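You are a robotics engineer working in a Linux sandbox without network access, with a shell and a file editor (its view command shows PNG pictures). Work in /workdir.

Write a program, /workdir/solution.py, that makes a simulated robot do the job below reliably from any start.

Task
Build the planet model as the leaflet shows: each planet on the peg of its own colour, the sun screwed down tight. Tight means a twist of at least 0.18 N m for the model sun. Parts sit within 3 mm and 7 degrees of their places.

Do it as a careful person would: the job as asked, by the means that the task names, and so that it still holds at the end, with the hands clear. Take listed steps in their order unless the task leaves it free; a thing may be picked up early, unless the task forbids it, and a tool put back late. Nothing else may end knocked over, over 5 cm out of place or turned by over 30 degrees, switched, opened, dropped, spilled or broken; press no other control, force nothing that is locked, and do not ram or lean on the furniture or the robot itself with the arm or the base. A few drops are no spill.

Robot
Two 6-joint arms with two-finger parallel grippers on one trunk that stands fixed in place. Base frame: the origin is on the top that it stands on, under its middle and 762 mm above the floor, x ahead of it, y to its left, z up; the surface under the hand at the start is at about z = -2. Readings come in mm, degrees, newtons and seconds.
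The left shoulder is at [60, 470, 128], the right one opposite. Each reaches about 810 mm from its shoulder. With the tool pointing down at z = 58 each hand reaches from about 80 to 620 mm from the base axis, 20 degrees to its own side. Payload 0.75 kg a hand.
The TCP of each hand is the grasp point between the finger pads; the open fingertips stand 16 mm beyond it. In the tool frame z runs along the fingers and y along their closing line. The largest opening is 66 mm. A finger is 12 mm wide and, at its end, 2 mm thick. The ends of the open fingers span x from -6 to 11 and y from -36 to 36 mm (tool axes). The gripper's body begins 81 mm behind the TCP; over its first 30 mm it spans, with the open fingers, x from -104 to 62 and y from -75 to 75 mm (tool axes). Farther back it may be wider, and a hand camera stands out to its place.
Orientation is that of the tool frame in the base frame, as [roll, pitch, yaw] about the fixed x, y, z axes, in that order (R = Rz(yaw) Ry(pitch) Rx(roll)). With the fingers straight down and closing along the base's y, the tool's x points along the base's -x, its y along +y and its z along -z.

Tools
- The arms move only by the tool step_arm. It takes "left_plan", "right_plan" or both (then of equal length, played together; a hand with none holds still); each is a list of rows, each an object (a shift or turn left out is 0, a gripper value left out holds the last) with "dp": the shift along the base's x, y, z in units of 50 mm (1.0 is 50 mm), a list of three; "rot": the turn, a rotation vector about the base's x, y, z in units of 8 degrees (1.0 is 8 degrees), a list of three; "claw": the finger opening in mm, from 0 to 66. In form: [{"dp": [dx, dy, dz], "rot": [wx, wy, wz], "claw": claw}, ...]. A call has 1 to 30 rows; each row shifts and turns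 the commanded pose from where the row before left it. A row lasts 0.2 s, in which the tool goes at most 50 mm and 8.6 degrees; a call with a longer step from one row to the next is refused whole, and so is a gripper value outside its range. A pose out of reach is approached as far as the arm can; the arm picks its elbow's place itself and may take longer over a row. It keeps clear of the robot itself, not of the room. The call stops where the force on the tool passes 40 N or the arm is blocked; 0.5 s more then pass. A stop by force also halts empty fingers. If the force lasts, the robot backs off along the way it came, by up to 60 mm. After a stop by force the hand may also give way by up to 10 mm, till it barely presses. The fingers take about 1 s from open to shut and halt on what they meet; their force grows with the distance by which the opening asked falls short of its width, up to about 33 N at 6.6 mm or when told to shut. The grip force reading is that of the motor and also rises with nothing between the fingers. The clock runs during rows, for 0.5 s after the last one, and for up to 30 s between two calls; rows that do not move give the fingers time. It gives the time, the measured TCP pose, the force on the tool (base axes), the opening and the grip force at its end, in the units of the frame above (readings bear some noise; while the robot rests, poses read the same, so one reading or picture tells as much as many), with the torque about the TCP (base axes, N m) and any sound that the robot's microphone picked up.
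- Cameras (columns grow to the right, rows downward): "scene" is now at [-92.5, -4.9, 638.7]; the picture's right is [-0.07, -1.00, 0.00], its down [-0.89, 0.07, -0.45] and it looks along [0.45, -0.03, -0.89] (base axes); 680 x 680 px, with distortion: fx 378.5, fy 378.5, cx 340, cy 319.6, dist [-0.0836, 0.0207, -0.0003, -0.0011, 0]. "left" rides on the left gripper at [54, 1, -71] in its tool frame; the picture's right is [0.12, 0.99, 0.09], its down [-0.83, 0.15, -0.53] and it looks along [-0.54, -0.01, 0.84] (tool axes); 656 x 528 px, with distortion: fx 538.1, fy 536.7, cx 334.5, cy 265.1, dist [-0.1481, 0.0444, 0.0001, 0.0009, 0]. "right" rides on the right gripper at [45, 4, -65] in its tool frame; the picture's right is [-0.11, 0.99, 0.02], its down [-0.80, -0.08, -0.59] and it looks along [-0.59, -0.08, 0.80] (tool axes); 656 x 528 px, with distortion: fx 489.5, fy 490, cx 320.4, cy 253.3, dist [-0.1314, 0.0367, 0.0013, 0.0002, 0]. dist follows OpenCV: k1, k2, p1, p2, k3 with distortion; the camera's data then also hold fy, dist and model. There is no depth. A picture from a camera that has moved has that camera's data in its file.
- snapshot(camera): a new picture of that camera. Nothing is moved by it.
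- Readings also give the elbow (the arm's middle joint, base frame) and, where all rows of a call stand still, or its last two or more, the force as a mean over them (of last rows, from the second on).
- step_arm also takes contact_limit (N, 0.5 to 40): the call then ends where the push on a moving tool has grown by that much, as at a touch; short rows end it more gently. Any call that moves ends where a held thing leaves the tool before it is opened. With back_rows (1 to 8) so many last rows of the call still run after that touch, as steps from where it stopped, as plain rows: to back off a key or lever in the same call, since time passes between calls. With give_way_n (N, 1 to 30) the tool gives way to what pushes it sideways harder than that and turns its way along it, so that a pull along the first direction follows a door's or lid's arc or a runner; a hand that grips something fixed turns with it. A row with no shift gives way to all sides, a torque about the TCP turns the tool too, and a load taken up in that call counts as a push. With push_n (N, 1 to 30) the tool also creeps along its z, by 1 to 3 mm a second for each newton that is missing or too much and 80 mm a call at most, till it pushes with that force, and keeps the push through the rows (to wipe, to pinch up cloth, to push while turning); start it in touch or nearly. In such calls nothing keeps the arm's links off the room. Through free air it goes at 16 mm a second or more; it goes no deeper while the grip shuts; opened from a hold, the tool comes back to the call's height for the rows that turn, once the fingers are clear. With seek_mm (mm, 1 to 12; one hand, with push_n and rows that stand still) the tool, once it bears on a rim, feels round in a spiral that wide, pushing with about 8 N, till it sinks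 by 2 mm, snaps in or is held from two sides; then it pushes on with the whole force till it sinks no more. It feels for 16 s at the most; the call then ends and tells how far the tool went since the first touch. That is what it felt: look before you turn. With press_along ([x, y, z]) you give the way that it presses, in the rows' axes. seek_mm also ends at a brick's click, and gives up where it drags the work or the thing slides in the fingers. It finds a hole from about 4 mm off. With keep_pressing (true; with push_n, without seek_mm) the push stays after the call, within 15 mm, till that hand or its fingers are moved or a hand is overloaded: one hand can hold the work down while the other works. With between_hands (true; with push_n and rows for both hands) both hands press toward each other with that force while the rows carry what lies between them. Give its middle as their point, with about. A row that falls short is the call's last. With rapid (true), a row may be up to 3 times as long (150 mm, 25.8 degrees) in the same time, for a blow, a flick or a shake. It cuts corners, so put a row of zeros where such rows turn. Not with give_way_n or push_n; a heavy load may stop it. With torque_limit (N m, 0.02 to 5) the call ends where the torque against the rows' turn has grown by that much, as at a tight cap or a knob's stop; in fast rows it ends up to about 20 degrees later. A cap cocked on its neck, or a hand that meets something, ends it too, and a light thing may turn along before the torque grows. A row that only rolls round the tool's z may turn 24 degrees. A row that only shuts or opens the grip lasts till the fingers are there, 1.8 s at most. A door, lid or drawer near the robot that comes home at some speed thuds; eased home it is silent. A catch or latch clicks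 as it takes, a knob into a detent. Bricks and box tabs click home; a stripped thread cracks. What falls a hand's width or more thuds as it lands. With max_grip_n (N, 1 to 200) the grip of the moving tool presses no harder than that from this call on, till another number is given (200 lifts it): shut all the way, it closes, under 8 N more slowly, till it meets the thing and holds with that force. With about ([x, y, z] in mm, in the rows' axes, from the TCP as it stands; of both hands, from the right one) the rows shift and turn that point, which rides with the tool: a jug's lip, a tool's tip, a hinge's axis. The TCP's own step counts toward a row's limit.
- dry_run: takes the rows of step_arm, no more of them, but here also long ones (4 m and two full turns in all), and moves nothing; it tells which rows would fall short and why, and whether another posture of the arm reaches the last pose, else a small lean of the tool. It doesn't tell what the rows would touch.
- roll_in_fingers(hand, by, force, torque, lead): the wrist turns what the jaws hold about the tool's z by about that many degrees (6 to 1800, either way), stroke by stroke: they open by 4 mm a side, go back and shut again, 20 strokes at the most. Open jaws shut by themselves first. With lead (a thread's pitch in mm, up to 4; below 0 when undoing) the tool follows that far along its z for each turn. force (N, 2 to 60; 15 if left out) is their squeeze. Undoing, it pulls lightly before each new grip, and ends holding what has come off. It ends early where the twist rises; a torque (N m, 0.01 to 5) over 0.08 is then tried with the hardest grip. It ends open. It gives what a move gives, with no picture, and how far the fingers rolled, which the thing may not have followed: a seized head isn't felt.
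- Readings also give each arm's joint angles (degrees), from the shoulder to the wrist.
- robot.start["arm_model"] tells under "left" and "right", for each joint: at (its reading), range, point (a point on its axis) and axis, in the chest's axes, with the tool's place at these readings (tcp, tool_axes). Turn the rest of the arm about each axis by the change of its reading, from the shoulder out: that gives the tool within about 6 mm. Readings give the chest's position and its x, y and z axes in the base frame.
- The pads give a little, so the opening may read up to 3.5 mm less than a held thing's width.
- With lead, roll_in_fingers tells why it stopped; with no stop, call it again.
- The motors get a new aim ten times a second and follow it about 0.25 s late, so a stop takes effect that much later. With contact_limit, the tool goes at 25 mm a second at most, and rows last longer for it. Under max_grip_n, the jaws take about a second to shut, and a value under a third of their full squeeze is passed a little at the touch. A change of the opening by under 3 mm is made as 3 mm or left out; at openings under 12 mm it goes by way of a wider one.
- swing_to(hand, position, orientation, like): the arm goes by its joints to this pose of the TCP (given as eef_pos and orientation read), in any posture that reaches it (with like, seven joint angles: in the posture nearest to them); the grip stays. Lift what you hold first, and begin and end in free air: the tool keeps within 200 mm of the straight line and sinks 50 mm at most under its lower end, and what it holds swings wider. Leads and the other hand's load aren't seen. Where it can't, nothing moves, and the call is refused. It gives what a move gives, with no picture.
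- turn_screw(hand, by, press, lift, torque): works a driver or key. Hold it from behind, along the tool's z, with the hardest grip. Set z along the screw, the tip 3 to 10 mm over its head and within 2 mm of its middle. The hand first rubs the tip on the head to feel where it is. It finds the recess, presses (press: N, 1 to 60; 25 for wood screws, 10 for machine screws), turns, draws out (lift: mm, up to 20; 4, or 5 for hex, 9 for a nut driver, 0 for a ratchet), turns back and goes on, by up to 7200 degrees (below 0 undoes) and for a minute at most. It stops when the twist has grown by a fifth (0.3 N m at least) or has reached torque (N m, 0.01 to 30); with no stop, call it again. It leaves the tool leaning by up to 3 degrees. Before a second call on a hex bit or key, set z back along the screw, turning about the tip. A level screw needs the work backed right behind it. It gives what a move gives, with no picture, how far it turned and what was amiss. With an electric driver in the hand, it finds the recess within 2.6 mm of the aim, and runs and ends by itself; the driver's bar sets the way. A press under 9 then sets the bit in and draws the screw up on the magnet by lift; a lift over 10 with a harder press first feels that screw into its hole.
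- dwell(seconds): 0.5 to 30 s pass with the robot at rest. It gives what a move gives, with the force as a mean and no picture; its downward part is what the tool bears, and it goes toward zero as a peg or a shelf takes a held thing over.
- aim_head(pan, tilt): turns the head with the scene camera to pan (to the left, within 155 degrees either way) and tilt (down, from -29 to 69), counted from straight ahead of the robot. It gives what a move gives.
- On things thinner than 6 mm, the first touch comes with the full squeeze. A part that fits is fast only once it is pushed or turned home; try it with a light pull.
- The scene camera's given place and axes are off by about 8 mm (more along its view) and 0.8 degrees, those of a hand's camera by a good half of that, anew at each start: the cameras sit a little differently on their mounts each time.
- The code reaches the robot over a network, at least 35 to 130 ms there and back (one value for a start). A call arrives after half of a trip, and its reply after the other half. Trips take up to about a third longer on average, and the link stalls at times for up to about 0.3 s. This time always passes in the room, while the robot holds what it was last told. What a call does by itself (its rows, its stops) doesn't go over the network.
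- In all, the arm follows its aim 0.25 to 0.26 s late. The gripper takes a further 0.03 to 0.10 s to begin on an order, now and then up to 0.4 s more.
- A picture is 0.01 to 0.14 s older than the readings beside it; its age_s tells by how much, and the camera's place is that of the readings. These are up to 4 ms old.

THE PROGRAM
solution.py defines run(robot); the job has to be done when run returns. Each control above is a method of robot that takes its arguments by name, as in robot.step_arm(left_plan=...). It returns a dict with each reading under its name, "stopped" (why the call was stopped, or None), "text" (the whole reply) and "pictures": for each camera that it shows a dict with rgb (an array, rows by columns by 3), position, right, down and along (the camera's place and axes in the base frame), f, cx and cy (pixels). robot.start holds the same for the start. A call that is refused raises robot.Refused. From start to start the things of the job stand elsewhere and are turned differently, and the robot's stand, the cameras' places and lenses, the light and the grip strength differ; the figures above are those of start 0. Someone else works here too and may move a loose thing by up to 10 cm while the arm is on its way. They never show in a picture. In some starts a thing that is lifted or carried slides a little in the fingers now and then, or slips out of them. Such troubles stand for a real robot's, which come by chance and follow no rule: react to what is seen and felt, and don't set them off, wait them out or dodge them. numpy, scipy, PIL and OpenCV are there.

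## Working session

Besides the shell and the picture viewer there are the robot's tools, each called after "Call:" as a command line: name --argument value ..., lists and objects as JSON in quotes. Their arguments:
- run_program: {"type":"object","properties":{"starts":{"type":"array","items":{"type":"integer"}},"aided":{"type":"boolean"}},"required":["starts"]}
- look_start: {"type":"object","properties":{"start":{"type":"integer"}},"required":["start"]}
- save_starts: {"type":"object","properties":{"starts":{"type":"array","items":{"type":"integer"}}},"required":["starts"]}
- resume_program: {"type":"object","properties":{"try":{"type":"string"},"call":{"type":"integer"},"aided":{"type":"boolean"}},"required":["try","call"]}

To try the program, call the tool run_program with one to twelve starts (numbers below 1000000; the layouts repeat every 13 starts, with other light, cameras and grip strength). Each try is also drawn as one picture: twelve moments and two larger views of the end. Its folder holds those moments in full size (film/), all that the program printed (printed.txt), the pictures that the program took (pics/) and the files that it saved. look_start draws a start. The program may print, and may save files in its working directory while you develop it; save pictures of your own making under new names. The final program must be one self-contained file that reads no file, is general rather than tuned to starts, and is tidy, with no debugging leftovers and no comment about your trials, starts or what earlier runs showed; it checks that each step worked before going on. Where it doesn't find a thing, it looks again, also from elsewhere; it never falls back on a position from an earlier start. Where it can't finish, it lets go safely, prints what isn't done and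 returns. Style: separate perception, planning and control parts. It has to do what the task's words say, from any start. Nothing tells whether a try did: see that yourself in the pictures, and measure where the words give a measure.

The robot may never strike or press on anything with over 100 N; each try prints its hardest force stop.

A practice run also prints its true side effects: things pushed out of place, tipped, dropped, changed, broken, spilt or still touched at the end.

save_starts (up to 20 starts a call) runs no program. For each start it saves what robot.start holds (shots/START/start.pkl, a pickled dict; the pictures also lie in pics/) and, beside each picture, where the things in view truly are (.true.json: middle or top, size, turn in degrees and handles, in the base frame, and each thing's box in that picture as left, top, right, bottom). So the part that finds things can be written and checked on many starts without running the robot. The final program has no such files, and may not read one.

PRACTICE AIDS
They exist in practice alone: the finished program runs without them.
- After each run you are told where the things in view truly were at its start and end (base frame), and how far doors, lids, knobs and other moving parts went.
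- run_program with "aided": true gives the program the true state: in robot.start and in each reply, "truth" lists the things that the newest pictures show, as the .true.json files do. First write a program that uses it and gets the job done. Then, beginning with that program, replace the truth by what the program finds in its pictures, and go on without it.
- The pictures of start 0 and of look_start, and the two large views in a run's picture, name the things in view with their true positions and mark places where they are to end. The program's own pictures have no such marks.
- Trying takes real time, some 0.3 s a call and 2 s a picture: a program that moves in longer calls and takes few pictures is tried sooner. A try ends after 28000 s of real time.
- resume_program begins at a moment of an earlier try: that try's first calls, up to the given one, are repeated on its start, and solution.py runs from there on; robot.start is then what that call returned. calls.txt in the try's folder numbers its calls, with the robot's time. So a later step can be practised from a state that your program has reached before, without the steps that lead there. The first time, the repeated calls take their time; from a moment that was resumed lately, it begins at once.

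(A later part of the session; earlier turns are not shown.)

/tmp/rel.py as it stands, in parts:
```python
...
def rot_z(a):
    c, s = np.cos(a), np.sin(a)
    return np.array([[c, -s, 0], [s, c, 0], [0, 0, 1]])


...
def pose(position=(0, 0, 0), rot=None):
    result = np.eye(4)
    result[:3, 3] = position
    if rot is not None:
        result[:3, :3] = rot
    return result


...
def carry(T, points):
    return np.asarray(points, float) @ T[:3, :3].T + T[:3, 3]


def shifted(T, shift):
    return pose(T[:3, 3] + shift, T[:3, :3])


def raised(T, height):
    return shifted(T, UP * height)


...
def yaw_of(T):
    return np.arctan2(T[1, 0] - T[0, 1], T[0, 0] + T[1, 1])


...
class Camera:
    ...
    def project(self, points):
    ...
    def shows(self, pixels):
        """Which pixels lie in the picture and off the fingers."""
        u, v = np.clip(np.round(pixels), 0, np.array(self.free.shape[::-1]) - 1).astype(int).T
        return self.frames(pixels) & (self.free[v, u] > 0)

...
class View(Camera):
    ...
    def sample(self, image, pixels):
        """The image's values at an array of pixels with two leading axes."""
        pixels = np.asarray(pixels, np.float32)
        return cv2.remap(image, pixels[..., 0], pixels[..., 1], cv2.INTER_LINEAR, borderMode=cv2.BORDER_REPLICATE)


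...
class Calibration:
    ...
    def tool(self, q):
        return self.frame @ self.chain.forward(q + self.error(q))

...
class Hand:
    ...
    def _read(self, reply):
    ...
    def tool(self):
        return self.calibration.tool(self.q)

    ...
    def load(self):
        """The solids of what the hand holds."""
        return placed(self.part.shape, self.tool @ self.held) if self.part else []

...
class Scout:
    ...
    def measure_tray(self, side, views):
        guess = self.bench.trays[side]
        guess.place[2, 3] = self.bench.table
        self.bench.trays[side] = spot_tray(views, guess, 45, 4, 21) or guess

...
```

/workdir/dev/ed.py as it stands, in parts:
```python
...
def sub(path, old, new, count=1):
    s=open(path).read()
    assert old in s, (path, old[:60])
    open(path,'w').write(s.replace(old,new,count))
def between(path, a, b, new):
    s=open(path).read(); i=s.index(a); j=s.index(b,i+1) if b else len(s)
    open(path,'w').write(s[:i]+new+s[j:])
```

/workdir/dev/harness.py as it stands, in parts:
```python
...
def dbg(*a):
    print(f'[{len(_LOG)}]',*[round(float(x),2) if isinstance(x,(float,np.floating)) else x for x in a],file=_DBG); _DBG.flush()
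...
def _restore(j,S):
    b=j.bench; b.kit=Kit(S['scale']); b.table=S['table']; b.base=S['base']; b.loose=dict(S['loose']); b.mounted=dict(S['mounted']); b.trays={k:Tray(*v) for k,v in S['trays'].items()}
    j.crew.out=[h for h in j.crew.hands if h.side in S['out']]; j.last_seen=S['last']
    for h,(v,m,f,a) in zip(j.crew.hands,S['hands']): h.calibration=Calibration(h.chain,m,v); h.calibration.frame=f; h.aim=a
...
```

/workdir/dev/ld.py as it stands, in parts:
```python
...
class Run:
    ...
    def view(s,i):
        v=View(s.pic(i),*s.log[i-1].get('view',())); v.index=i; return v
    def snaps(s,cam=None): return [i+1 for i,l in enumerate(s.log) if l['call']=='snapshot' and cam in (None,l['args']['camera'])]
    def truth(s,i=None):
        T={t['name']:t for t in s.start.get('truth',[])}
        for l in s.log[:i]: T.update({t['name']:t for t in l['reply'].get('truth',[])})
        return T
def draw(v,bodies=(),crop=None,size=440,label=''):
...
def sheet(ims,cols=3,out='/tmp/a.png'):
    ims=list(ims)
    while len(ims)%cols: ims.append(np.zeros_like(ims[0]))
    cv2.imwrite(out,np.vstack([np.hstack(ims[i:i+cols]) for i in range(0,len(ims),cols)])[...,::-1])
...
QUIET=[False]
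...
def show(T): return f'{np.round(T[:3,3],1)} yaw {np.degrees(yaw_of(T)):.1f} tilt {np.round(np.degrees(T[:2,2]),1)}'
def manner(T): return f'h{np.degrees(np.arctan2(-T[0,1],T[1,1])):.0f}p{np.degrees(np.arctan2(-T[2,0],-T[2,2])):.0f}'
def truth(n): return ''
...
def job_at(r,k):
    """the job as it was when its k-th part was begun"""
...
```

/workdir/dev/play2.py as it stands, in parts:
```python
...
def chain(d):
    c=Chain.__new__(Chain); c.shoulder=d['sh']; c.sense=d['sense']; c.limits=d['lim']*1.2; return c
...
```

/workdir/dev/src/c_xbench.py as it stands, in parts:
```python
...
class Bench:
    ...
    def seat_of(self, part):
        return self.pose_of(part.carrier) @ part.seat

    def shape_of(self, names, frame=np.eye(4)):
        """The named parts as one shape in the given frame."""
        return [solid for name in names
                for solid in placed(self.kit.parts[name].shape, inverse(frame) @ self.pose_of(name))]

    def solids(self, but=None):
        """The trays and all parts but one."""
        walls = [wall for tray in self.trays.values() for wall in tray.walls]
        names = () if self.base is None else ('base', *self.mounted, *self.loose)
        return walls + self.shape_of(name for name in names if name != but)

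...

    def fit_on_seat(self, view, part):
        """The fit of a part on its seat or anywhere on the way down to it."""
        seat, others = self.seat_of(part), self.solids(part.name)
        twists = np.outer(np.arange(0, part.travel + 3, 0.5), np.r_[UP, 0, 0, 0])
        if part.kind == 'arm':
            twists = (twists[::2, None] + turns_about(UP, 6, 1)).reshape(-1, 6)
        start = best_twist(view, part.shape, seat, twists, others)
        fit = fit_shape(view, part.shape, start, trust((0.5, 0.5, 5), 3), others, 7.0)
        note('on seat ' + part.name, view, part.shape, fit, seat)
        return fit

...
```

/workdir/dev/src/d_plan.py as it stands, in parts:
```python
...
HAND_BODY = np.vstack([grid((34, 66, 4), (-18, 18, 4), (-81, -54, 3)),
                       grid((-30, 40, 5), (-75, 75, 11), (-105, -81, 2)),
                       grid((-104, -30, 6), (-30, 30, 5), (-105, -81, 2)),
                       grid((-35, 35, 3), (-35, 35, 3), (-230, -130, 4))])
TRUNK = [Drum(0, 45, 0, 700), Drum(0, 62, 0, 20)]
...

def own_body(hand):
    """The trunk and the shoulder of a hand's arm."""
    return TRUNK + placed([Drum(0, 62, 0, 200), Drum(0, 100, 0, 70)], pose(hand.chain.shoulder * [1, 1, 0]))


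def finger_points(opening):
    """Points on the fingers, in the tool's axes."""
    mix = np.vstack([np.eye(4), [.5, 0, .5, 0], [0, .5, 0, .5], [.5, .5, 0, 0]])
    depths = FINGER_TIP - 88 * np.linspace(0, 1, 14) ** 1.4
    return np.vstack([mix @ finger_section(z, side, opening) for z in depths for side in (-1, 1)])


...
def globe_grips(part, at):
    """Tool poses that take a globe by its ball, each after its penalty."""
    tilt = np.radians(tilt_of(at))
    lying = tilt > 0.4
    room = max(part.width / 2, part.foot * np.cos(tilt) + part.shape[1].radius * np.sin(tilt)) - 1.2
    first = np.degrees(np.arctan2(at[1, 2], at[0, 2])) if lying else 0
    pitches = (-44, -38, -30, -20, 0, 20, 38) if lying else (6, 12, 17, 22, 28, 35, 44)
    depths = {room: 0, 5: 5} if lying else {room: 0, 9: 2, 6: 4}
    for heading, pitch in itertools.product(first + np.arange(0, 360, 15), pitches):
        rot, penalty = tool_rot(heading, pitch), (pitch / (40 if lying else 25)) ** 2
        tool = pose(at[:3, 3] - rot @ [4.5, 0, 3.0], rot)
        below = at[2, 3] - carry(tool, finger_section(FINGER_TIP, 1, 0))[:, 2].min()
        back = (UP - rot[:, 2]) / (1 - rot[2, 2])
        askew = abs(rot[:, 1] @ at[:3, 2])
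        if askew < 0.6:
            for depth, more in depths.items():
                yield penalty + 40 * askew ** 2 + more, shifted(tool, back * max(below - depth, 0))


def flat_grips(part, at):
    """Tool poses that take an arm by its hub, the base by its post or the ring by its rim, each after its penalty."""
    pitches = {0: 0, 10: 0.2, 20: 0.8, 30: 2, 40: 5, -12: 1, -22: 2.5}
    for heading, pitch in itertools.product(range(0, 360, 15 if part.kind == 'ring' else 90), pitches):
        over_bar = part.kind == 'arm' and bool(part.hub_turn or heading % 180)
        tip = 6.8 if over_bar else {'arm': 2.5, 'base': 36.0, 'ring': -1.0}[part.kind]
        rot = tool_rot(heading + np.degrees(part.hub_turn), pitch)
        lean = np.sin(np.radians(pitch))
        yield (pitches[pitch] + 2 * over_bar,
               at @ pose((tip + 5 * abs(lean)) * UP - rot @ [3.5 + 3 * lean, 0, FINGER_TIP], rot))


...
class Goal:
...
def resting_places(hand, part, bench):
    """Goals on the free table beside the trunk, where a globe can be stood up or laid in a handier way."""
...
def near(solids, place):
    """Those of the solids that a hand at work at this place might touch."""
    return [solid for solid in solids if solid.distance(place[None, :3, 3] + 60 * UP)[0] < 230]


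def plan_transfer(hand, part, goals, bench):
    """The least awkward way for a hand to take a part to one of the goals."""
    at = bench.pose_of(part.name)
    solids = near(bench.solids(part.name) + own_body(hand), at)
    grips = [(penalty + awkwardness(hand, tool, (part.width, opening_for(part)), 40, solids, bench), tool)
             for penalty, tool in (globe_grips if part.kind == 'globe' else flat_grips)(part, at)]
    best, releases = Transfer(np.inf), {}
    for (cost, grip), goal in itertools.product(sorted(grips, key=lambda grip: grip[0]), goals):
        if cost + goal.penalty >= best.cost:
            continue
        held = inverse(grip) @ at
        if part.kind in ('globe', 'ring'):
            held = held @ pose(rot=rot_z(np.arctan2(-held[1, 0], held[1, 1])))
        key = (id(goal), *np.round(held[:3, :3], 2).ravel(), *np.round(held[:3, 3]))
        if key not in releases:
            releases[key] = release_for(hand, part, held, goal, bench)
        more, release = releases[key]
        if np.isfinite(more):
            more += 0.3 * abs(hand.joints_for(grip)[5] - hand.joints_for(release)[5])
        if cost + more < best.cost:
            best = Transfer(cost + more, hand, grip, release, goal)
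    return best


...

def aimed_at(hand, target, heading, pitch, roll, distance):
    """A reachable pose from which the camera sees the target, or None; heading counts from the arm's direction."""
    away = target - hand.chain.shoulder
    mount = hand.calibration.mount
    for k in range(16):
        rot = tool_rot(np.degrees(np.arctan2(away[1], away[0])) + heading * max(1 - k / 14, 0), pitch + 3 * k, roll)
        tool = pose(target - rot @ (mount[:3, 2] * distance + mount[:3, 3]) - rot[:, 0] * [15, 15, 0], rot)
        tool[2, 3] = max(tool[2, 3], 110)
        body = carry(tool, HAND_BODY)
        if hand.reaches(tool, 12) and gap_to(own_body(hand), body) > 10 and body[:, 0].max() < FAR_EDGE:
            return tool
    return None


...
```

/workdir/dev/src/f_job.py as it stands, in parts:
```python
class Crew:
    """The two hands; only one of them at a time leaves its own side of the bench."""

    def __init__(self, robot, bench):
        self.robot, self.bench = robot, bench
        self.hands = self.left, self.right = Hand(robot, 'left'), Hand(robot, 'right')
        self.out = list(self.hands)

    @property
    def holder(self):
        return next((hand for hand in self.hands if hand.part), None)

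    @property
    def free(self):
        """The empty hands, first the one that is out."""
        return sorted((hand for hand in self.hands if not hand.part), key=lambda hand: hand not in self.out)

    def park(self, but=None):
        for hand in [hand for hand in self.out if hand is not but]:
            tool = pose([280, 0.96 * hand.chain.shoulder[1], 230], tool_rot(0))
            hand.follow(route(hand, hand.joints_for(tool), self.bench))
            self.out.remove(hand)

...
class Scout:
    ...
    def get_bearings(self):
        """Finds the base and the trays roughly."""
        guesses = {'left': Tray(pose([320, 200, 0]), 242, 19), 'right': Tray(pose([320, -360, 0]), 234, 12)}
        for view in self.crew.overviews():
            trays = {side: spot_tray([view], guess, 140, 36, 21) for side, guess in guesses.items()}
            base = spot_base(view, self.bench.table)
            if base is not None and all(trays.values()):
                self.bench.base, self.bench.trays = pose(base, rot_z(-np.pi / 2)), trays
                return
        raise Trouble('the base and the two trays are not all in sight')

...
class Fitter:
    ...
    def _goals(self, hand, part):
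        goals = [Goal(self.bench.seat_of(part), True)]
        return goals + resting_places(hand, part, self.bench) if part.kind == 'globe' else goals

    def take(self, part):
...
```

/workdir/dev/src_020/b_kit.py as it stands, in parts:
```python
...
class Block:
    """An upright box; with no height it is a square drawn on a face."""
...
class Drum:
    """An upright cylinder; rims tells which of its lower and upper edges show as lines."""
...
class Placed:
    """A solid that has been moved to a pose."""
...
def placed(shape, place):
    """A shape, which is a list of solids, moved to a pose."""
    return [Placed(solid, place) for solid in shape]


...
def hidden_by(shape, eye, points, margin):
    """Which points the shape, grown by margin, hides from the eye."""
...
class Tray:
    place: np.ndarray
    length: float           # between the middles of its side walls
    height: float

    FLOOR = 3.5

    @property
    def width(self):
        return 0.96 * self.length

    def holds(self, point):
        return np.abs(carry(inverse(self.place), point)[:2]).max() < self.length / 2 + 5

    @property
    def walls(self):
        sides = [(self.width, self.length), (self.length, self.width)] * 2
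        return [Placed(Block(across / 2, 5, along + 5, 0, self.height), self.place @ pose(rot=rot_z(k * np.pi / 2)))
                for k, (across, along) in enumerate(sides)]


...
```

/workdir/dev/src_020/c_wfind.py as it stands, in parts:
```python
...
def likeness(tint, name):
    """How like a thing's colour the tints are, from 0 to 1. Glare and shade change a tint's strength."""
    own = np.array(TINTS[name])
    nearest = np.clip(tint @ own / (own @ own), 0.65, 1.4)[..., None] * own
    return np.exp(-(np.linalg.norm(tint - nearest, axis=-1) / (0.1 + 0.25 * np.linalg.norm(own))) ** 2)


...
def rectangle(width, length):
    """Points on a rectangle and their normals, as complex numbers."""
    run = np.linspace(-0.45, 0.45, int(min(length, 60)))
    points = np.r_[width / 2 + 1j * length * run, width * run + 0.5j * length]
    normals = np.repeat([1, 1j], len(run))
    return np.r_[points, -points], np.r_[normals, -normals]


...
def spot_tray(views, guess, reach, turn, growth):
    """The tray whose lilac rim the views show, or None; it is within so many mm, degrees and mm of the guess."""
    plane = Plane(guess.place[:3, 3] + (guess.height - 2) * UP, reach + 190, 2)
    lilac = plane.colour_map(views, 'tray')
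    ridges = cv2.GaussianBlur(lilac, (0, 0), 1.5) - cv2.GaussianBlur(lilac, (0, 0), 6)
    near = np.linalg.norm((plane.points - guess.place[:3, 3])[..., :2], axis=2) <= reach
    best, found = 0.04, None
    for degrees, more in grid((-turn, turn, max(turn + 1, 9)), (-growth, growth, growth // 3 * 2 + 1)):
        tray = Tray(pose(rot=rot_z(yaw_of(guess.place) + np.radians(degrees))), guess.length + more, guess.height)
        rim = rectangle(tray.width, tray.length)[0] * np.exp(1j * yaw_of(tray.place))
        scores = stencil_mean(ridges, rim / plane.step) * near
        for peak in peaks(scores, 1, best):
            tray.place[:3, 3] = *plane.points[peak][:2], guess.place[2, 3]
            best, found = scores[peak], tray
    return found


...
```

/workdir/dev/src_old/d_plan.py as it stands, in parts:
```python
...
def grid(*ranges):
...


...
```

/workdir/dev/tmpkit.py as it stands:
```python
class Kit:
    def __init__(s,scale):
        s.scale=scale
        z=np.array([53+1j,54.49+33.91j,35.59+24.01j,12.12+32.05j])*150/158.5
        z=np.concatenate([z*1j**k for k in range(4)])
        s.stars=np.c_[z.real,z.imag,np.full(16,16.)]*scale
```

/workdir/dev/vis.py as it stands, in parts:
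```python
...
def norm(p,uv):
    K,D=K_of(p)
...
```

View /tmp/a.png

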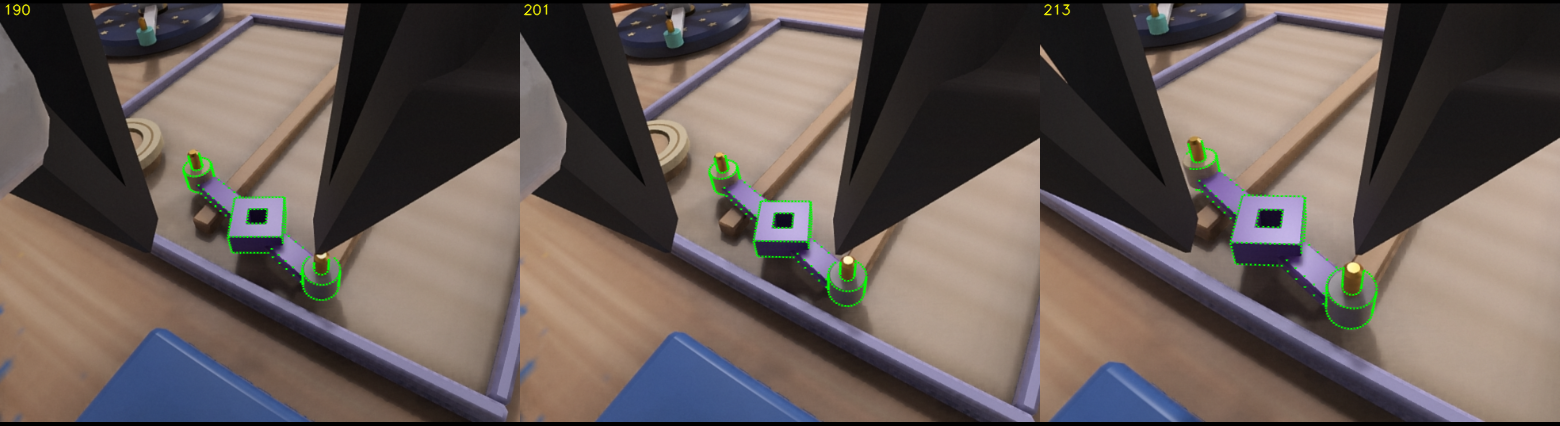

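```bash
cd /workdir && cat > /tmp/t6.py <<'E'
exec(open('/workdir/dev/ld.py').read()); QUIET[0]=True
r=Run('021_start63'); j=job_at(r,3); h=j.crew.left
for k in (187,189,191,192,193,198,200,202,211,213,214,215):
    l=r.log[k-1]; p=l['reply']; h._read(p); B=carry(h.tool,HAND_BODY); i=B[:,0].argmax()
    print(k,len(l['args'].get('left_plan',[])),h.tool[:3,3],manner(h.tool),np.degrees(h.q).round(),p['left_force'],p['left_ft_torque'],B[i])
t=j.bench.trays['left']; print(show(t.place),t.length)
for n,t in r.truth().items():
    if t['centre'][0]>430 and t['size'][2]>20: print(n,t['centre'],t['size'],t['yaw'])
v=r.view(r.snaps('scene')[0]); c=v.project(np.array([440,180,30.]))[0].astype(int)
a=cv2.resize(v.rgb[c[1]-90:c[1]+70,c[0]-100:c[0]+100],(600,480),interpolation=cv2.INTER_CUBIC)
b=cv2.resize(r.view(197).rgb[::-1,::-1],(600,480))
sheet([a,b],2)
E
python /tmp/t6.py
```

```text
187 15 [456.87 232.52 117.7 ] h-153p9 [  27.   30.   69.    8.   86. -124.] [2.7, -5.0, 1.5] [0.07, -0.11, -0.14] [540.52 192.36 215.88]
189 6 [447.91 221.98  87.45] h-149p6 [  29.   27.   80.    8.   74. -120.] [1.6, 2.9, 32.4] [0.7, -1.66, 0.12] [526.5  190.5  192.73]
191 9 [448.91 221.24  87.13] h-149p6 [  29.   26.   80.    8.   73. -120.] [-1.8, 0.3, 3.6] [0.09, -0.24, 0.05] [526.52 190.74 193.42]
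192 3 [448.92 221.26  87.13] h-149p6 [  29.   26.   80.    8.   73. -120.] [-0.5, 0.1, 3.6] [0.01, -0.2, 0.01] [526.5  190.71 193.43]
193 7 [450.56 219.84 181.79] h-149p5 [  29.   23.   67.    8.   88. -118.] [0.6, -0.4, -1.3] [-0.06, -0.03, 0.0] [526.25 190.05 289.66]
198 19 [459.21 238.77 120.59] h-152p9 [  27.   29.   70.    8.   86. -124.] [-10.9, 5.4, 5.0] [-0.21, -0.45, -0.08] [541.81 199.75 220.12]
200 7 [448.02 219.36  87.77] h-148p7 [  29.   27.   79.    9.   74. -119.] [-1.4, 6.7, 36.1] [0.67, -2.14, 0.43] [528.17 189.09 192.22]
202 9 [448.86 219.16  87.67] h-148p6 [  29.   27.   80.    8.   73. -119.] [-2.3, 0.7, 0.3] [0.07, -0.08, -0.07] [527.55 189.57 193.41]
211 7 [427.5 211.8  58.1] h-150p10 [  31.   30.   81.    9.   75. -120.] [0.6, 0.4, 2.2] [0.04, 0.03, -0.02] [514.28 175.86 155.2 ]
213 6 [403.55 190.23  36.32] h-151p10 [  35.   29.   86.   10.   69. -118.] [0.6, -0.1, 1.3] [0.04, 0.07, 0.0] [488.6  153.31 134.58]
214 5 [404.52 191.52  32.64] h-151p10 [  34.   30.   86.   10.   69. -119.] [0.0, -0.5, 0.5] [0.06, 0.02, -0.03] [489.72 154.37 130.67]
215 4 [404.23 191.78  30.78] h-151p10 [  34.   30.   86.   10.   69. -119.] [-0.2, 1.1, 1.5] [0.06, 0.01, -0.04] [489.76 154.38 128.43]
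[304.  168.   -5.1] yaw 0.0 tilt [0. 0.] 251.0Traceback (most recent call last):
  File "/tmp/t6.py", line 8, in <module>
    if t['centre'][0]>430 and t['size'][2]>20: print(n,t['centre'],t['size'],t['yaw'])
                              ~^^^^^^^^
KeyError: 'size'
```

View /tmp/a.png

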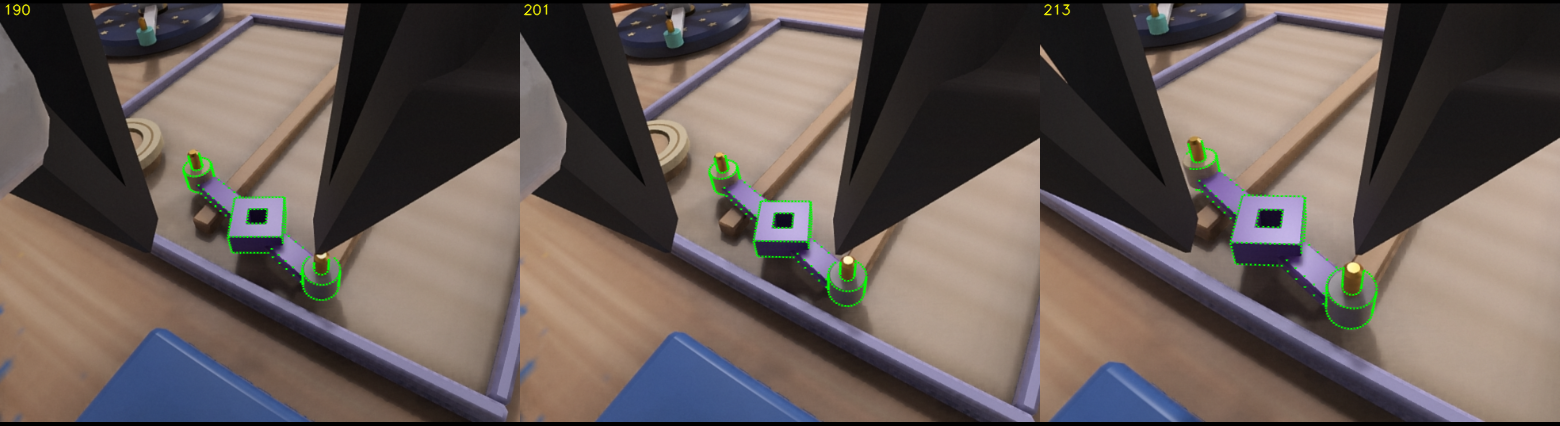

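```bash
cd /workdir && cat > /tmp/t6.py <<'E'
exec(open('/workdir/dev/ld.py').read()); QUIET[0]=True
import json
for d in sorted(glob.glob('/workdir/shots/*'),key=lambda d:int(d.split('/')[-1])):
    n=int(d.split('/')[-1])
    if n>12: continue
    T=json.load(open(glob.glob(d+'/pics/*scene*.true.json')[0]))['things']
    print(n,'; '.join(f"{t['name'][-11:]} {[int(x) for x in t['centre'][:2]]} {[int(x) for x in t['size']] if n==11 or 'tray' in t['name'] else ''} {t['yaw']:.0f}" for t in T if 'size' in t and (t['size'][2]>70 and 430<t['centre'][0]<700 and abs(t['centre'][1])<450 and t['centre'][2]<200 or t['name']=='parts tray')).replace(', ',','))
r=Run('021_start63')
v=r.view(r.snaps('scene')[0]); c=v.project(np.array([470,180,60.]))[0].astype(int)
a=cv2.resize(v.rgb[c[1]-90:c[1]+70,c[0]-100:c[0]+100],(600,480),interpolation=cv2.INTER_CUBIC)
b=cv2.resize(r.view(197).rgb[::-1,::-1],(600,480))
sheet([a,b],2)
E
python /tmp/t6.py
```

```text
0 
1 
2 parts tray [313,-356] [240,230,12] -90
3 
4 k sharpener [540,407]  -84
5 parts tray [304,-395] [236,226,12] -86
6 
7 parts tray [291,227] [254,244,20] -80
8 k sharpener [527,419]  -82
9 
10 k sharpener [533,428]  -83
11 
12 parts tray [335,212] [266,255,18] -89
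```

View /tmp/a.png

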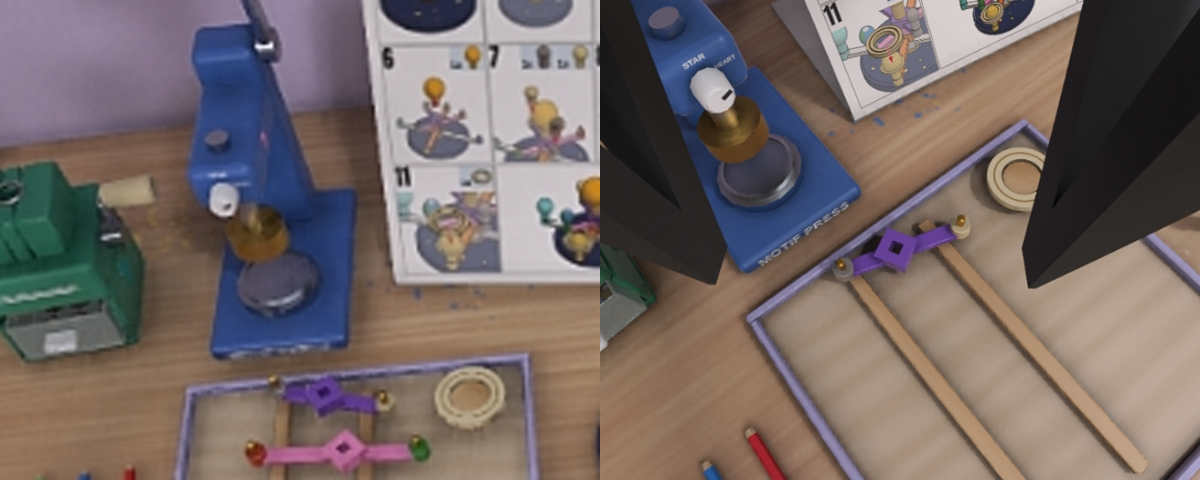

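```bash
cd /workdir && cat > /tmp/t7.py <<'E'
exec(open('/workdir/dev/ld.py').read()); QUIET[0]=True
import sys
for name in sys.argv[1:]:
    r=Run(name); j=job_at(r,0); T=r.truth(); off=np.array(r.truth(j.call)['star base']['centre'])[:2]-j.bench.base[:2,3]
    out=[]
    for h in j.crew.hands:
        t=j.bench.trays[h.side]; far=carry(t.place,[[t.width/2,s*t.length/2,0] for s in (-1,1)])[:,0]
        best=(0,)
        for k,l in enumerate(r.log):
            if h.side+'_plan' in l['args']:
                h._read(l['reply']); B=carry(h.tool,HAND_BODY); B=B[B[:,2]<260]
                if len(B): best=max(best,(B[:,0].max().round(),k+1,*B[B[:,0].argmax(),1:].round()))
        out.append(f'{h.side} far {far.round()} body {np.array(best)}')
    print(name,int(name.split('start')[1])%13,'dial',np.round(np.array(T['motif dial']['centre'])-np.r_[off,0]) if 'motif dial' in T else None,'sw',np.round(np.array(T['bead heat press switch']['centre'])-np.r_[off,0]),*out)
E
ls runs | grep -E "^0(19|20|21)_" | xargs -P2 -n7 python /tmp/t7.py
```

```text
020_start49 10 dial [510. 249. 134.] sw [ 523. -338.   16.] left far [463. 454.] body [494. 186. 250. 143.] right far [460. 397.] body [ 535.  534. -318.  115.]
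019_start1 1 dial [510. 214. 139.] sw [ 449. -371.   21.] left far [441. 441.] body [516. 227. 217. 180.] right far [421. 404.] body [ 474.  358. -336.  197.]
019_start2 2 dial None sw [ 473. -367.   17.] left far [395. 417.] body [448. 172. 210. 155.] right far [425. 425.] body [ 459.  478. -208.  145.]
019_start3 3 dial [459. 312. 141.] sw [ 532. -272.   23.] left far [415. 389.] body [460. 176. 206. 208.] right far [497. 485.] body [ 528.  582. -322.  142.]
019_start4 4 dial None sw [ 490. -344.   23.] left far [437. 429.] body [486. 588. 163. 196.] right far [442. 450.] body [ 489.  521. -360.  118.]
020_start45 6 dial None sw [ 484. -371.   20.] left far [445. 445.] body [487. 184. 162. 146.] right far [448. 460.] body [ 493.  362. -248.  223.]
020_start47 8 dial [487. 249. 139.] sw [ 505. -339.   21.] left far [447. 424.] body [467. 170. 217. 158.] right far [475. 380.] body [ 497.  411. -342.  165.]Traceback (most recent call last):
  File "/tmp/t7.py", line 14, in <module>
    print(name,int(name.split('start')[1])%13,'dial',np.round(np.array(T['motif dial']['centre'])-np.r_[off,0]) if 'motif dial' in T else None,'sw',np.round(np.array(T['bead heat press switch']['centre'])-np.r_[off,0]),*out)
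                                                                                                                                                                      ~^^^^^^^^^^^^^^^^^^^^^^^^^^
KeyError: 'bead heat press switch'
Traceback (most recent call last):
  File "/tmp/t7.py", line 14, in <module>
    print(name,int(name.split('start')[1])%13,'dial',np.round(np.array(T['motif dial']['centre'])-np.r_[off,0]) if 'motif dial' in T else None,'sw',np.round(np.array(T['bead heat press switch']['centre'])-np.r_[off,0]),*out)
                                                                                                                                                                      ~^^^^^^^^^^^^^^^^^^^^^^^^^^
KeyError: 'bead heat press switch'
```

```bash
cd /workdir && cat > /tmp/e.py <<'E'
exec(open('/workdir/dev/ed.py').read())
sub('b_kit.py','''    height: float

    FLOOR''','''    height: float
    room: float             # how much free air there is between it and the machines at the back of the bench

    FLOOR''')
sub('b_kit.py','''    @property
    def walls(self):''','''    @property
    def backdrop(self):
        """The space behind the tray that a hand has to keep out of."""
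        return Placed(Block(self.width / 2 + self.room + 100, 200, self.length + 60, 40, 220), pose(self.place[:3, 3]))

    @property
    def walls(self):''')
sub('c_wfind.py','''        tray = Tray(pose(rot=rot_z(yaw_of(guess.place) + np.radians(degrees))), guess.length + more, guess.height)
''','''        place = pose(rot=rot_z(yaw_of(guess.place) + np.radians(degrees)))
        tray = Tray(place, guess.length + more, guess.height, guess.room)
''')
sub('f_job.py',"242, 19), 'right': Tray(pose([320, -360, 0]), 234, 12)}","242, 19, 40), 'right': Tray(pose([320, -360, 0]), 234, 12, 95)}")
between('d_plan.py','def own_body','def finger_points','''def keep_outs(hand, bench):
    """The trunk, the shoulder of the hand's arm and the space behind the trays."""
    shoulder = placed([Drum(0, 62, 0, 200), Drum(0, 100, 0, 70)], pose(hand.chain.shoulder * [1, 1, 0]))
    return TRUNK + shoulder + [tray.backdrop for tray in bench.trays.values()]


''')
s=open('d_plan.py').read().replace('own_body(hand)','keep_outs(hand, bench)'); open('d_plan.py','w').write(s)
sub('d_plan.py','def aimed_at(hand, target, heading, pitch, roll, distance):','def aimed_at(hand, target, heading, pitch, roll, distance, bench):')
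sub('f_job.py','aimed_at(hand, target, heading, pitch, roll, distance)','aimed_at(hand, target, heading, pitch, roll, distance, self.bench)')
sub('d_plan.py','''    solids, local = keep_outs(hand, bench) + near(bench.solids(), tool), np.vstack([HAND_BODY, finger_points(hand.opening)])
''','''    solids = keep_outs(hand, bench) + near(bench.solids(), tool)
    local = np.vstack([HAND_BODY, finger_points(hand.opening)])
''')
sub('d_plan.py','{room: 0, 9: 2, 6: 4}','{6: 4, 9: 2, part.foot - 9.5: 0}')
sub('d_plan.py','''def flat_grips(part, at):''','''def flat_grips(part, at, table):''')
sub('d_plan.py',"""        tip = 6.8 if over_bar else {'arm': 2.5, 'base': 36.0, 'ring': -1.0}[part.kind]
""","""        tip = 6.8 if over_bar else {'arm': 2.5, 'base': 36.0, 'ring': -0.5 if at[2, 3] > table + 9 else 1.2}[part.kind]
""")
sub('d_plan.py','''for penalty, tool in (globe_grips if part.kind == 'globe' else flat_grips)(part, at)]''','''for penalty, tool in (globe_grips(part, at) if part.kind == 'globe' else flat_grips(part, at, bench.table))]''')
sub('f_job.py','''        goals = [Goal(self.bench.seat_of(part), True)]
        return goals + resting_places(hand, part, self.bench) if part.kind == 'globe' else goals
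''','''        return [Goal(self.bench.seat_of(part), True)] + resting_places(hand, part, self.bench)
''')
sub('c_xbench.py','''    def fit_on_seat(self, view, part):''','''    def track_tray(self, view, side, covers, reach):
        """Corrects a tray's place by its rim near the tool; gives how well that shows, or None if it can't be seen."""
        tray = self.trays[side]
        rim = rectangle(tray.width, tray.length)[0]
        rim = carry(tray.place, np.c_[rim.real, rim.imag, np.full(len(rim), tray.height - 2)])
        rim = rim[(np.linalg.norm((rim - view.tool[:3, 3])[:, :2], axis=1) < 120) & view.shows(view.project(rim))]
        rim = rim[~hidden_by(covers + self.shape_of(self.loose), view.eye, rim, 3.0)]
        if len(rim) < 10:
            return None
        shifts = grid((-reach, reach, 15), (-reach, reach, 15), (0, 0, 1))
        pixels = view.project((rim + shifts[:, None]).reshape(-1, 3)).reshape(len(shifts), -1, 2)
        scores = likeness(view.sample(view.tint, pixels), 'tray').mean(axis=1) - 0.01 * np.linalg.norm(shifts, axis=1)
        dbg('   tray', len(rim), scores.max(), shifts[scores.argmax()])
        if scores.max() > 0.4:
            tray.place = shifted(tray.place, shifts[scores.argmax()])
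        return scores.max()

    def fit_on_seat(self, view, part):''')
E
python /tmp/e.py
sed -i "s/{k:Tray(\*v) for k,v in S\['trays'\].items()}/{k:Tray(*v[:3],{'left':40,'right':95}[k]) for k,v in S['trays'].items()}/" dev/ld.py dev/harness.py
cat > /tmp/t8.py <<'E'
exec(open('/workdir/dev/ld.py').read()); QUIET[0]=True
import sys
for name in sys.argv[1:]:
    r=Run(name); out=[]; F=[(i,w) for i,w,_ in r.notes['fits']]
    for a,b,c in zip(F,F[1:],F[2:]):
        if b[1].startswith('loose') and c[1].startswith('held'):
            k=max(k for k,S in enumerate(r.notes['states']) if S['call']<=a[0]); j=job_at(r,k); n=c[1][5:]; part=j.bench.kit.parts[n]
            side=r.log[c[0]-1]['args']['camera']; v=r.view(c[0]); h=getattr(j.crew,side)
            if n not in j.bench.loose: continue
            p0=j.bench.trays[side].place[:2,3].copy()
            s=[j.bench.track_tray(r.view(a[0]),side,[],10),j.bench.track_tray(r.view(b[0]),side,[],5)]
            at=j.bench.loose.pop(n); s.append(j.bench.track_tray(v,side,placed(part.shape,raised(at,30)),5))
            out.append(n[:3]+' '+'/'.join('-' if x is None else f'{x*10:.0f}' for x in s)+f' d{np.linalg.norm(j.bench.trays[side].place[:2,3]-p0):.0f}')
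    print(name,'|'.join(out))
E
ls runs | grep -E "^0(19|20|21)_" | xargs -P2 -n7 python /tmp/t8.py
```

```text
019_start1 whi 10/10/- d5|pin -/-/10 d0|pur 9/10/10 d8|sun 10/10/10 d0|mer 10/10/9 d0|mer -/-/- d0|ven 10/10/10 d0|ear 10/10/9 d0|mar 10/10/10 d0|jup -/-/- d0|sat 10/10/10 d0|ura 10/10/10 d0|nep 10/10/10 d0|rin 10/9/9 d1
019_start2 whi 10/10/- d4|ora 10/-/- d1|pin 10/10/10 d3|pur 10/10/10 d4|sun 10/10/- d0|mer 10/10/10 d0|ven 10/10/10 d1|ear 10/10/10 d0|mar 10/10/10 d0|jup -/-/- d0|sat 10/10/10 d0|ura 10/10/- d0|nep 10/10/9 d1|rin 10/10/10 d1
019_start3 whi 10/10/- d4|ora -/-/- d0|pin -/10/10 d1|pur 9/9/9 d6|sun 10/10/10 d0|mer 10/10/10 d0|mer -/-/- d0|ven 10/10/10 d0|ear 10/10/10 d1|ear -/-/- d0|mar 10/9/9 d5|jup 10/-/- d1|sat 10/10/10 d1|ura 9/9/9 d4|nep 9/9/10 d6|rin 10/9/9 d3
019_start4 whi 9/10/- d6|ora 10/10/10 d4|pin 10/10/10 d3|pur 10/10/- d3|sun 9/9/- d3|sun -/-/- d0|mer 9/9/9 d1|ven 10/9/9 d0|ear 10/9/9 d1|mar 10/9/9 d2|jup 9/-/- d1|sat 10/10/- d2|ura 9/9/9 d1|nep 9/9/10 d0|rin 10/10/10 d4
020_start45 whi 9/-/- d0|pin 9/10/10 d3|pur 9/10/- d5|sun 10/10/10 d1|mer 10/10/9 d0|ven 10/10/9 d0|ear 10/9/8 d0|mar 9/9/9 d0|jup 10/9/9 d0|sat 10/10/10 d0|ura 9/9/9 d1|nep 10/10/9 d0|rin 10/9/10 d4
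020_start47 whi 10/10/- d4|ora -/-/- d0|pin 9/-/- d5|pur 9/9/10 d2|sun 10/10/10 d0|mer 10/10/10 d0|ven 10/10/10 d0|ear 10/10/10 d0|mar 10/10/10 d0|jup 10/10/- d1|sat 10/10/10 d0|ura 10/10/10 d0|nep 10/10/10 d0|rin 10/9/10 d5
020_start48 whi 10/10/- d4|ora 10/-/- d0|pin 9/10/10 d7|pur 10/10/- d5|sun 10/10/10 d0|mer 10/10/10 d0|ven 10/10/10 d1|ear 10/10/10 d1|ear -/-/- d0|mar 10/10/10 d1|jup 10/-/- d0|sat 10/10/10 d0|ura 10/10/10 d1|nep 10/10/10 d0|rin 10/9/10 d7
020_start49 whi 10/10/10 d1|ora 10/-/- d1|pin 9/10/10 d4|pur 10/10/10 d4|sun 10/10/10 d0|mer 10/10/6 d0|ven 7/9/10 d12|ear 9/10/9 d11|mar 9/10/7 d12|mar -/-/- d0|jup 8/10/9 d15|sat 9/10/- d10|ura 9/10/10 d8|ura -/-/- d0
021_start52 whi 10/10/- d5|ora 10/10/- d0|pin 10/-/9 d2|pur 10/7/5 d6|sun 10/10/10 d0|mer 10/10/10 d4|mer -/-/- d0|ven 9/10/9 d7|ven 9/-/- d1|ear 10/10/10 d1|mar 10/10/9 d0|jup 9/-/- d1|sat 10/10/10 d3|ura 10/10/10 d3|nep 10/10/10 d1|rin 9/9/10 d5
021_start57 whi 10/10/- d1|ora 10/-/- d0|pin 10/10/10 d3|pur 9/10/10 d6|sun 10/9/10 d1|mer 10/10/10 d1|ven 10/9/9 d0|ear 10/10/10 d0|mar 10/10/9 d0|jup 10/10/- d0|sat 10/10/10 d1|ura 9/9/10 d2|ura 9/9/10 d2|nep 9/9/9 d1|rin 10/10/10 d6
021_start59 whi 10/10/10 d2|ora 9/-/- d1|pin 9/9/9 d5|pur 9/9/9 d2|mer 10/10/9 d1|ven 10/10/9 d1|ear 9/9/10 d3|mar 9/9/9 d0|jup -/-/- d0|sat 10/10/- d1|ura 10/10/10 d1|nep 9/9/9 d0|rin 10/10/10 d3
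021_start62 whi 10/10/- d2|ora 10/-/- d0|pin 9/10/10 d5|pur 9/10/- d1|sun 10/10/10 d0|mer 10/10/10 d0|ven 9/9/- d2|ear 10/9/9 d0|ear -/-/- d0|ear -/-/- d0|mar 9/9/9 d4|jup 9/-/- d1|sat 10/10/9 d1|ura 10/9/9 d1|nep 9/9/9 d0|rin 9/9/2 d2|rin -/-/- d0
021_start63 whi 9/10/- d6|whi -/-/- d0|ora 10/-/1 d1|pin 10/-/10 d0|pur 9/10/10 d10|sun 10/10/- d1|mer 10/10/- d0|ven 10/10/- d0|ear 10/10/10 d1|mar 10/10/10 d0|jup -/-/- d0|sat 10/10/10 d0|ura 10/10/10 d0|nep 10/10/10 d0|rin 10/10/10 d5
021_start64 whi 10/10/10 d3|ora 9/-/- d2|pin 9/9/9 d4|pur 8/10/10 d7|sun 10/10/10 d0|mer 10/10/10 d0|ven 10/10/10 d0|ear 10/10/10 d0|mar 10/10/10 d1|jup 10/10/8 d2|sat 10/10/10 d0|sat 10/10/5 d0|ura 10/10/10 d0|nep 10/10/10 d1|rin 9/9/9 d5
```

```bash
cd /workdir && cat > /tmp/t9.py <<'E'
exec(open('/workdir/dev/ld.py').read()); QUIET[0]=True
ims=[]
for name in ('021_start63','021_start52'):
    r=Run(name); j=job_at(r,0); t=j.bench.trays['left']; print(show(t.place),t.length,j.bench.table)
    F=[(i,w) for i,w,_ in r.notes['fits']]
    for i in ([i for i,w in F if w=='spot white'][0],[i for i,w in F if w=='loose purple'][0],[i for i,w in F if w=='loose ring'][0]):
        ims.append(draw(r.view(i),[(t.walls,pose())],size=500)[48:452])
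sheet(ims)
E
python /tmp/t9.py
```

```text
[304.  168.   -5.1] yaw 0.0 tilt [0. 0.] 251.0 -5.072343210421806
[278.  250.   -0.2] yaw 4.0 tilt [0. 0.] 236.0 -0.23017363000672653
```

View /tmp/a.png

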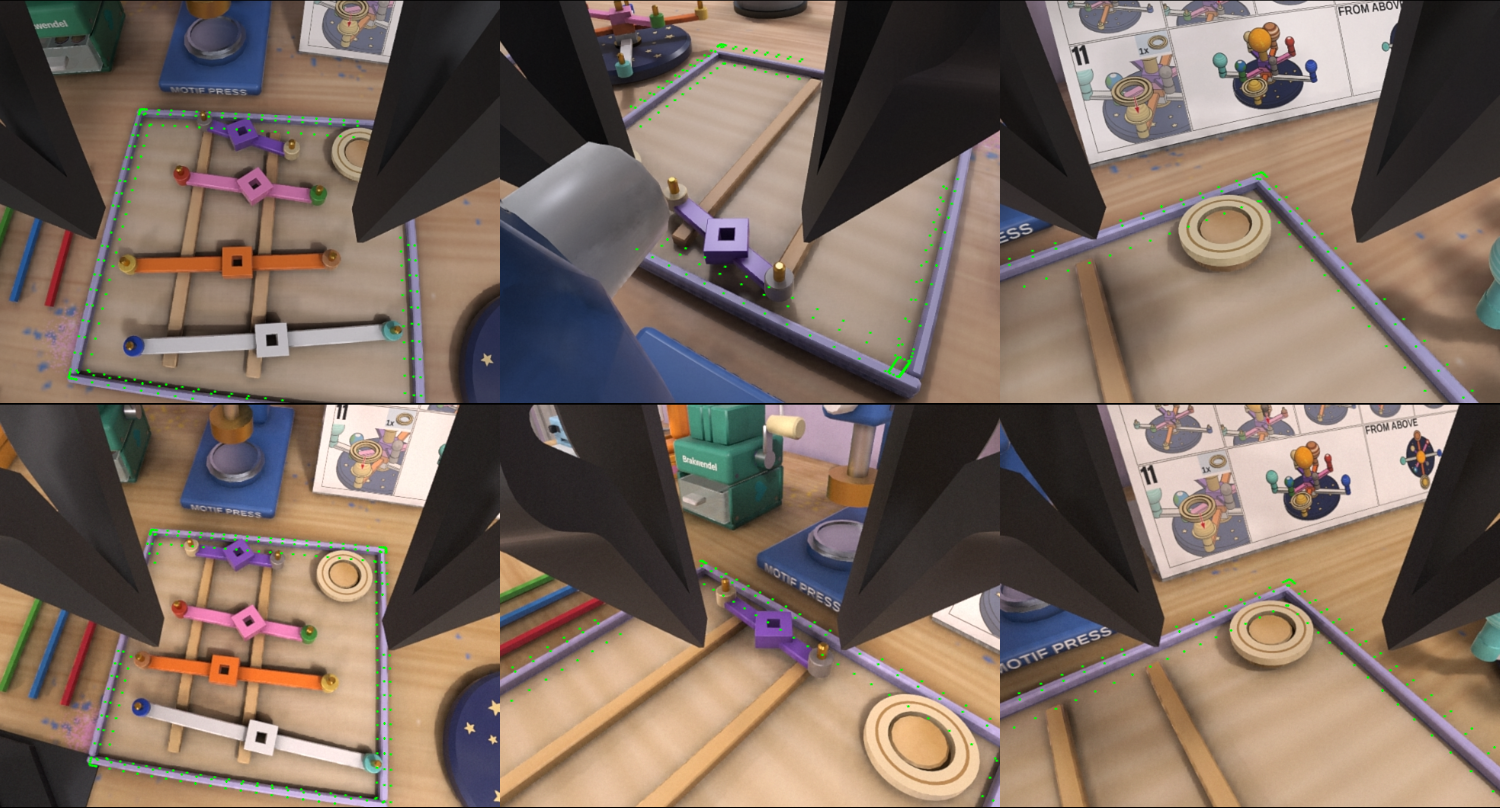

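```bash
cd /workdir && cat > /tmp/t9.py <<'E'
exec(open('/workdir/dev/ld.py').read()); QUIET[0]=True
ims=[]
for name in ('021_start63','021_start52'):
    r=Run(name); j=job_at(r,0); j.bench.trays['left'].height=12
    F=[(i,w) for i,w,_ in r.notes['fits']]
    j.scout.measure_tray('left',[r.view(i) for i in r.snaps('left') if i<=j.call][-2:])
    t=j.bench.trays['left']; print(show(t.place),t.length,j.bench.table)
    for i in ([i for i,w in F if w=='loose white'][1],[i for i,w in F if w=='loose purple'][1],[i for i,w in F if w=='loose ring'][1]):
        ims.append(draw(r.view(i),[(t.walls,pose())],size=440)[43:397])
sheet(ims)
E
python /tmp/t9.py
```

```text
[307.  169.   -5.1] yaw 1.0 tilt [0. 0.] 257.0 -5.072343210421806
[281.  253.   -0.2] yaw 4.0 tilt [0. 0.] 242.0 -0.23017363000672653
```

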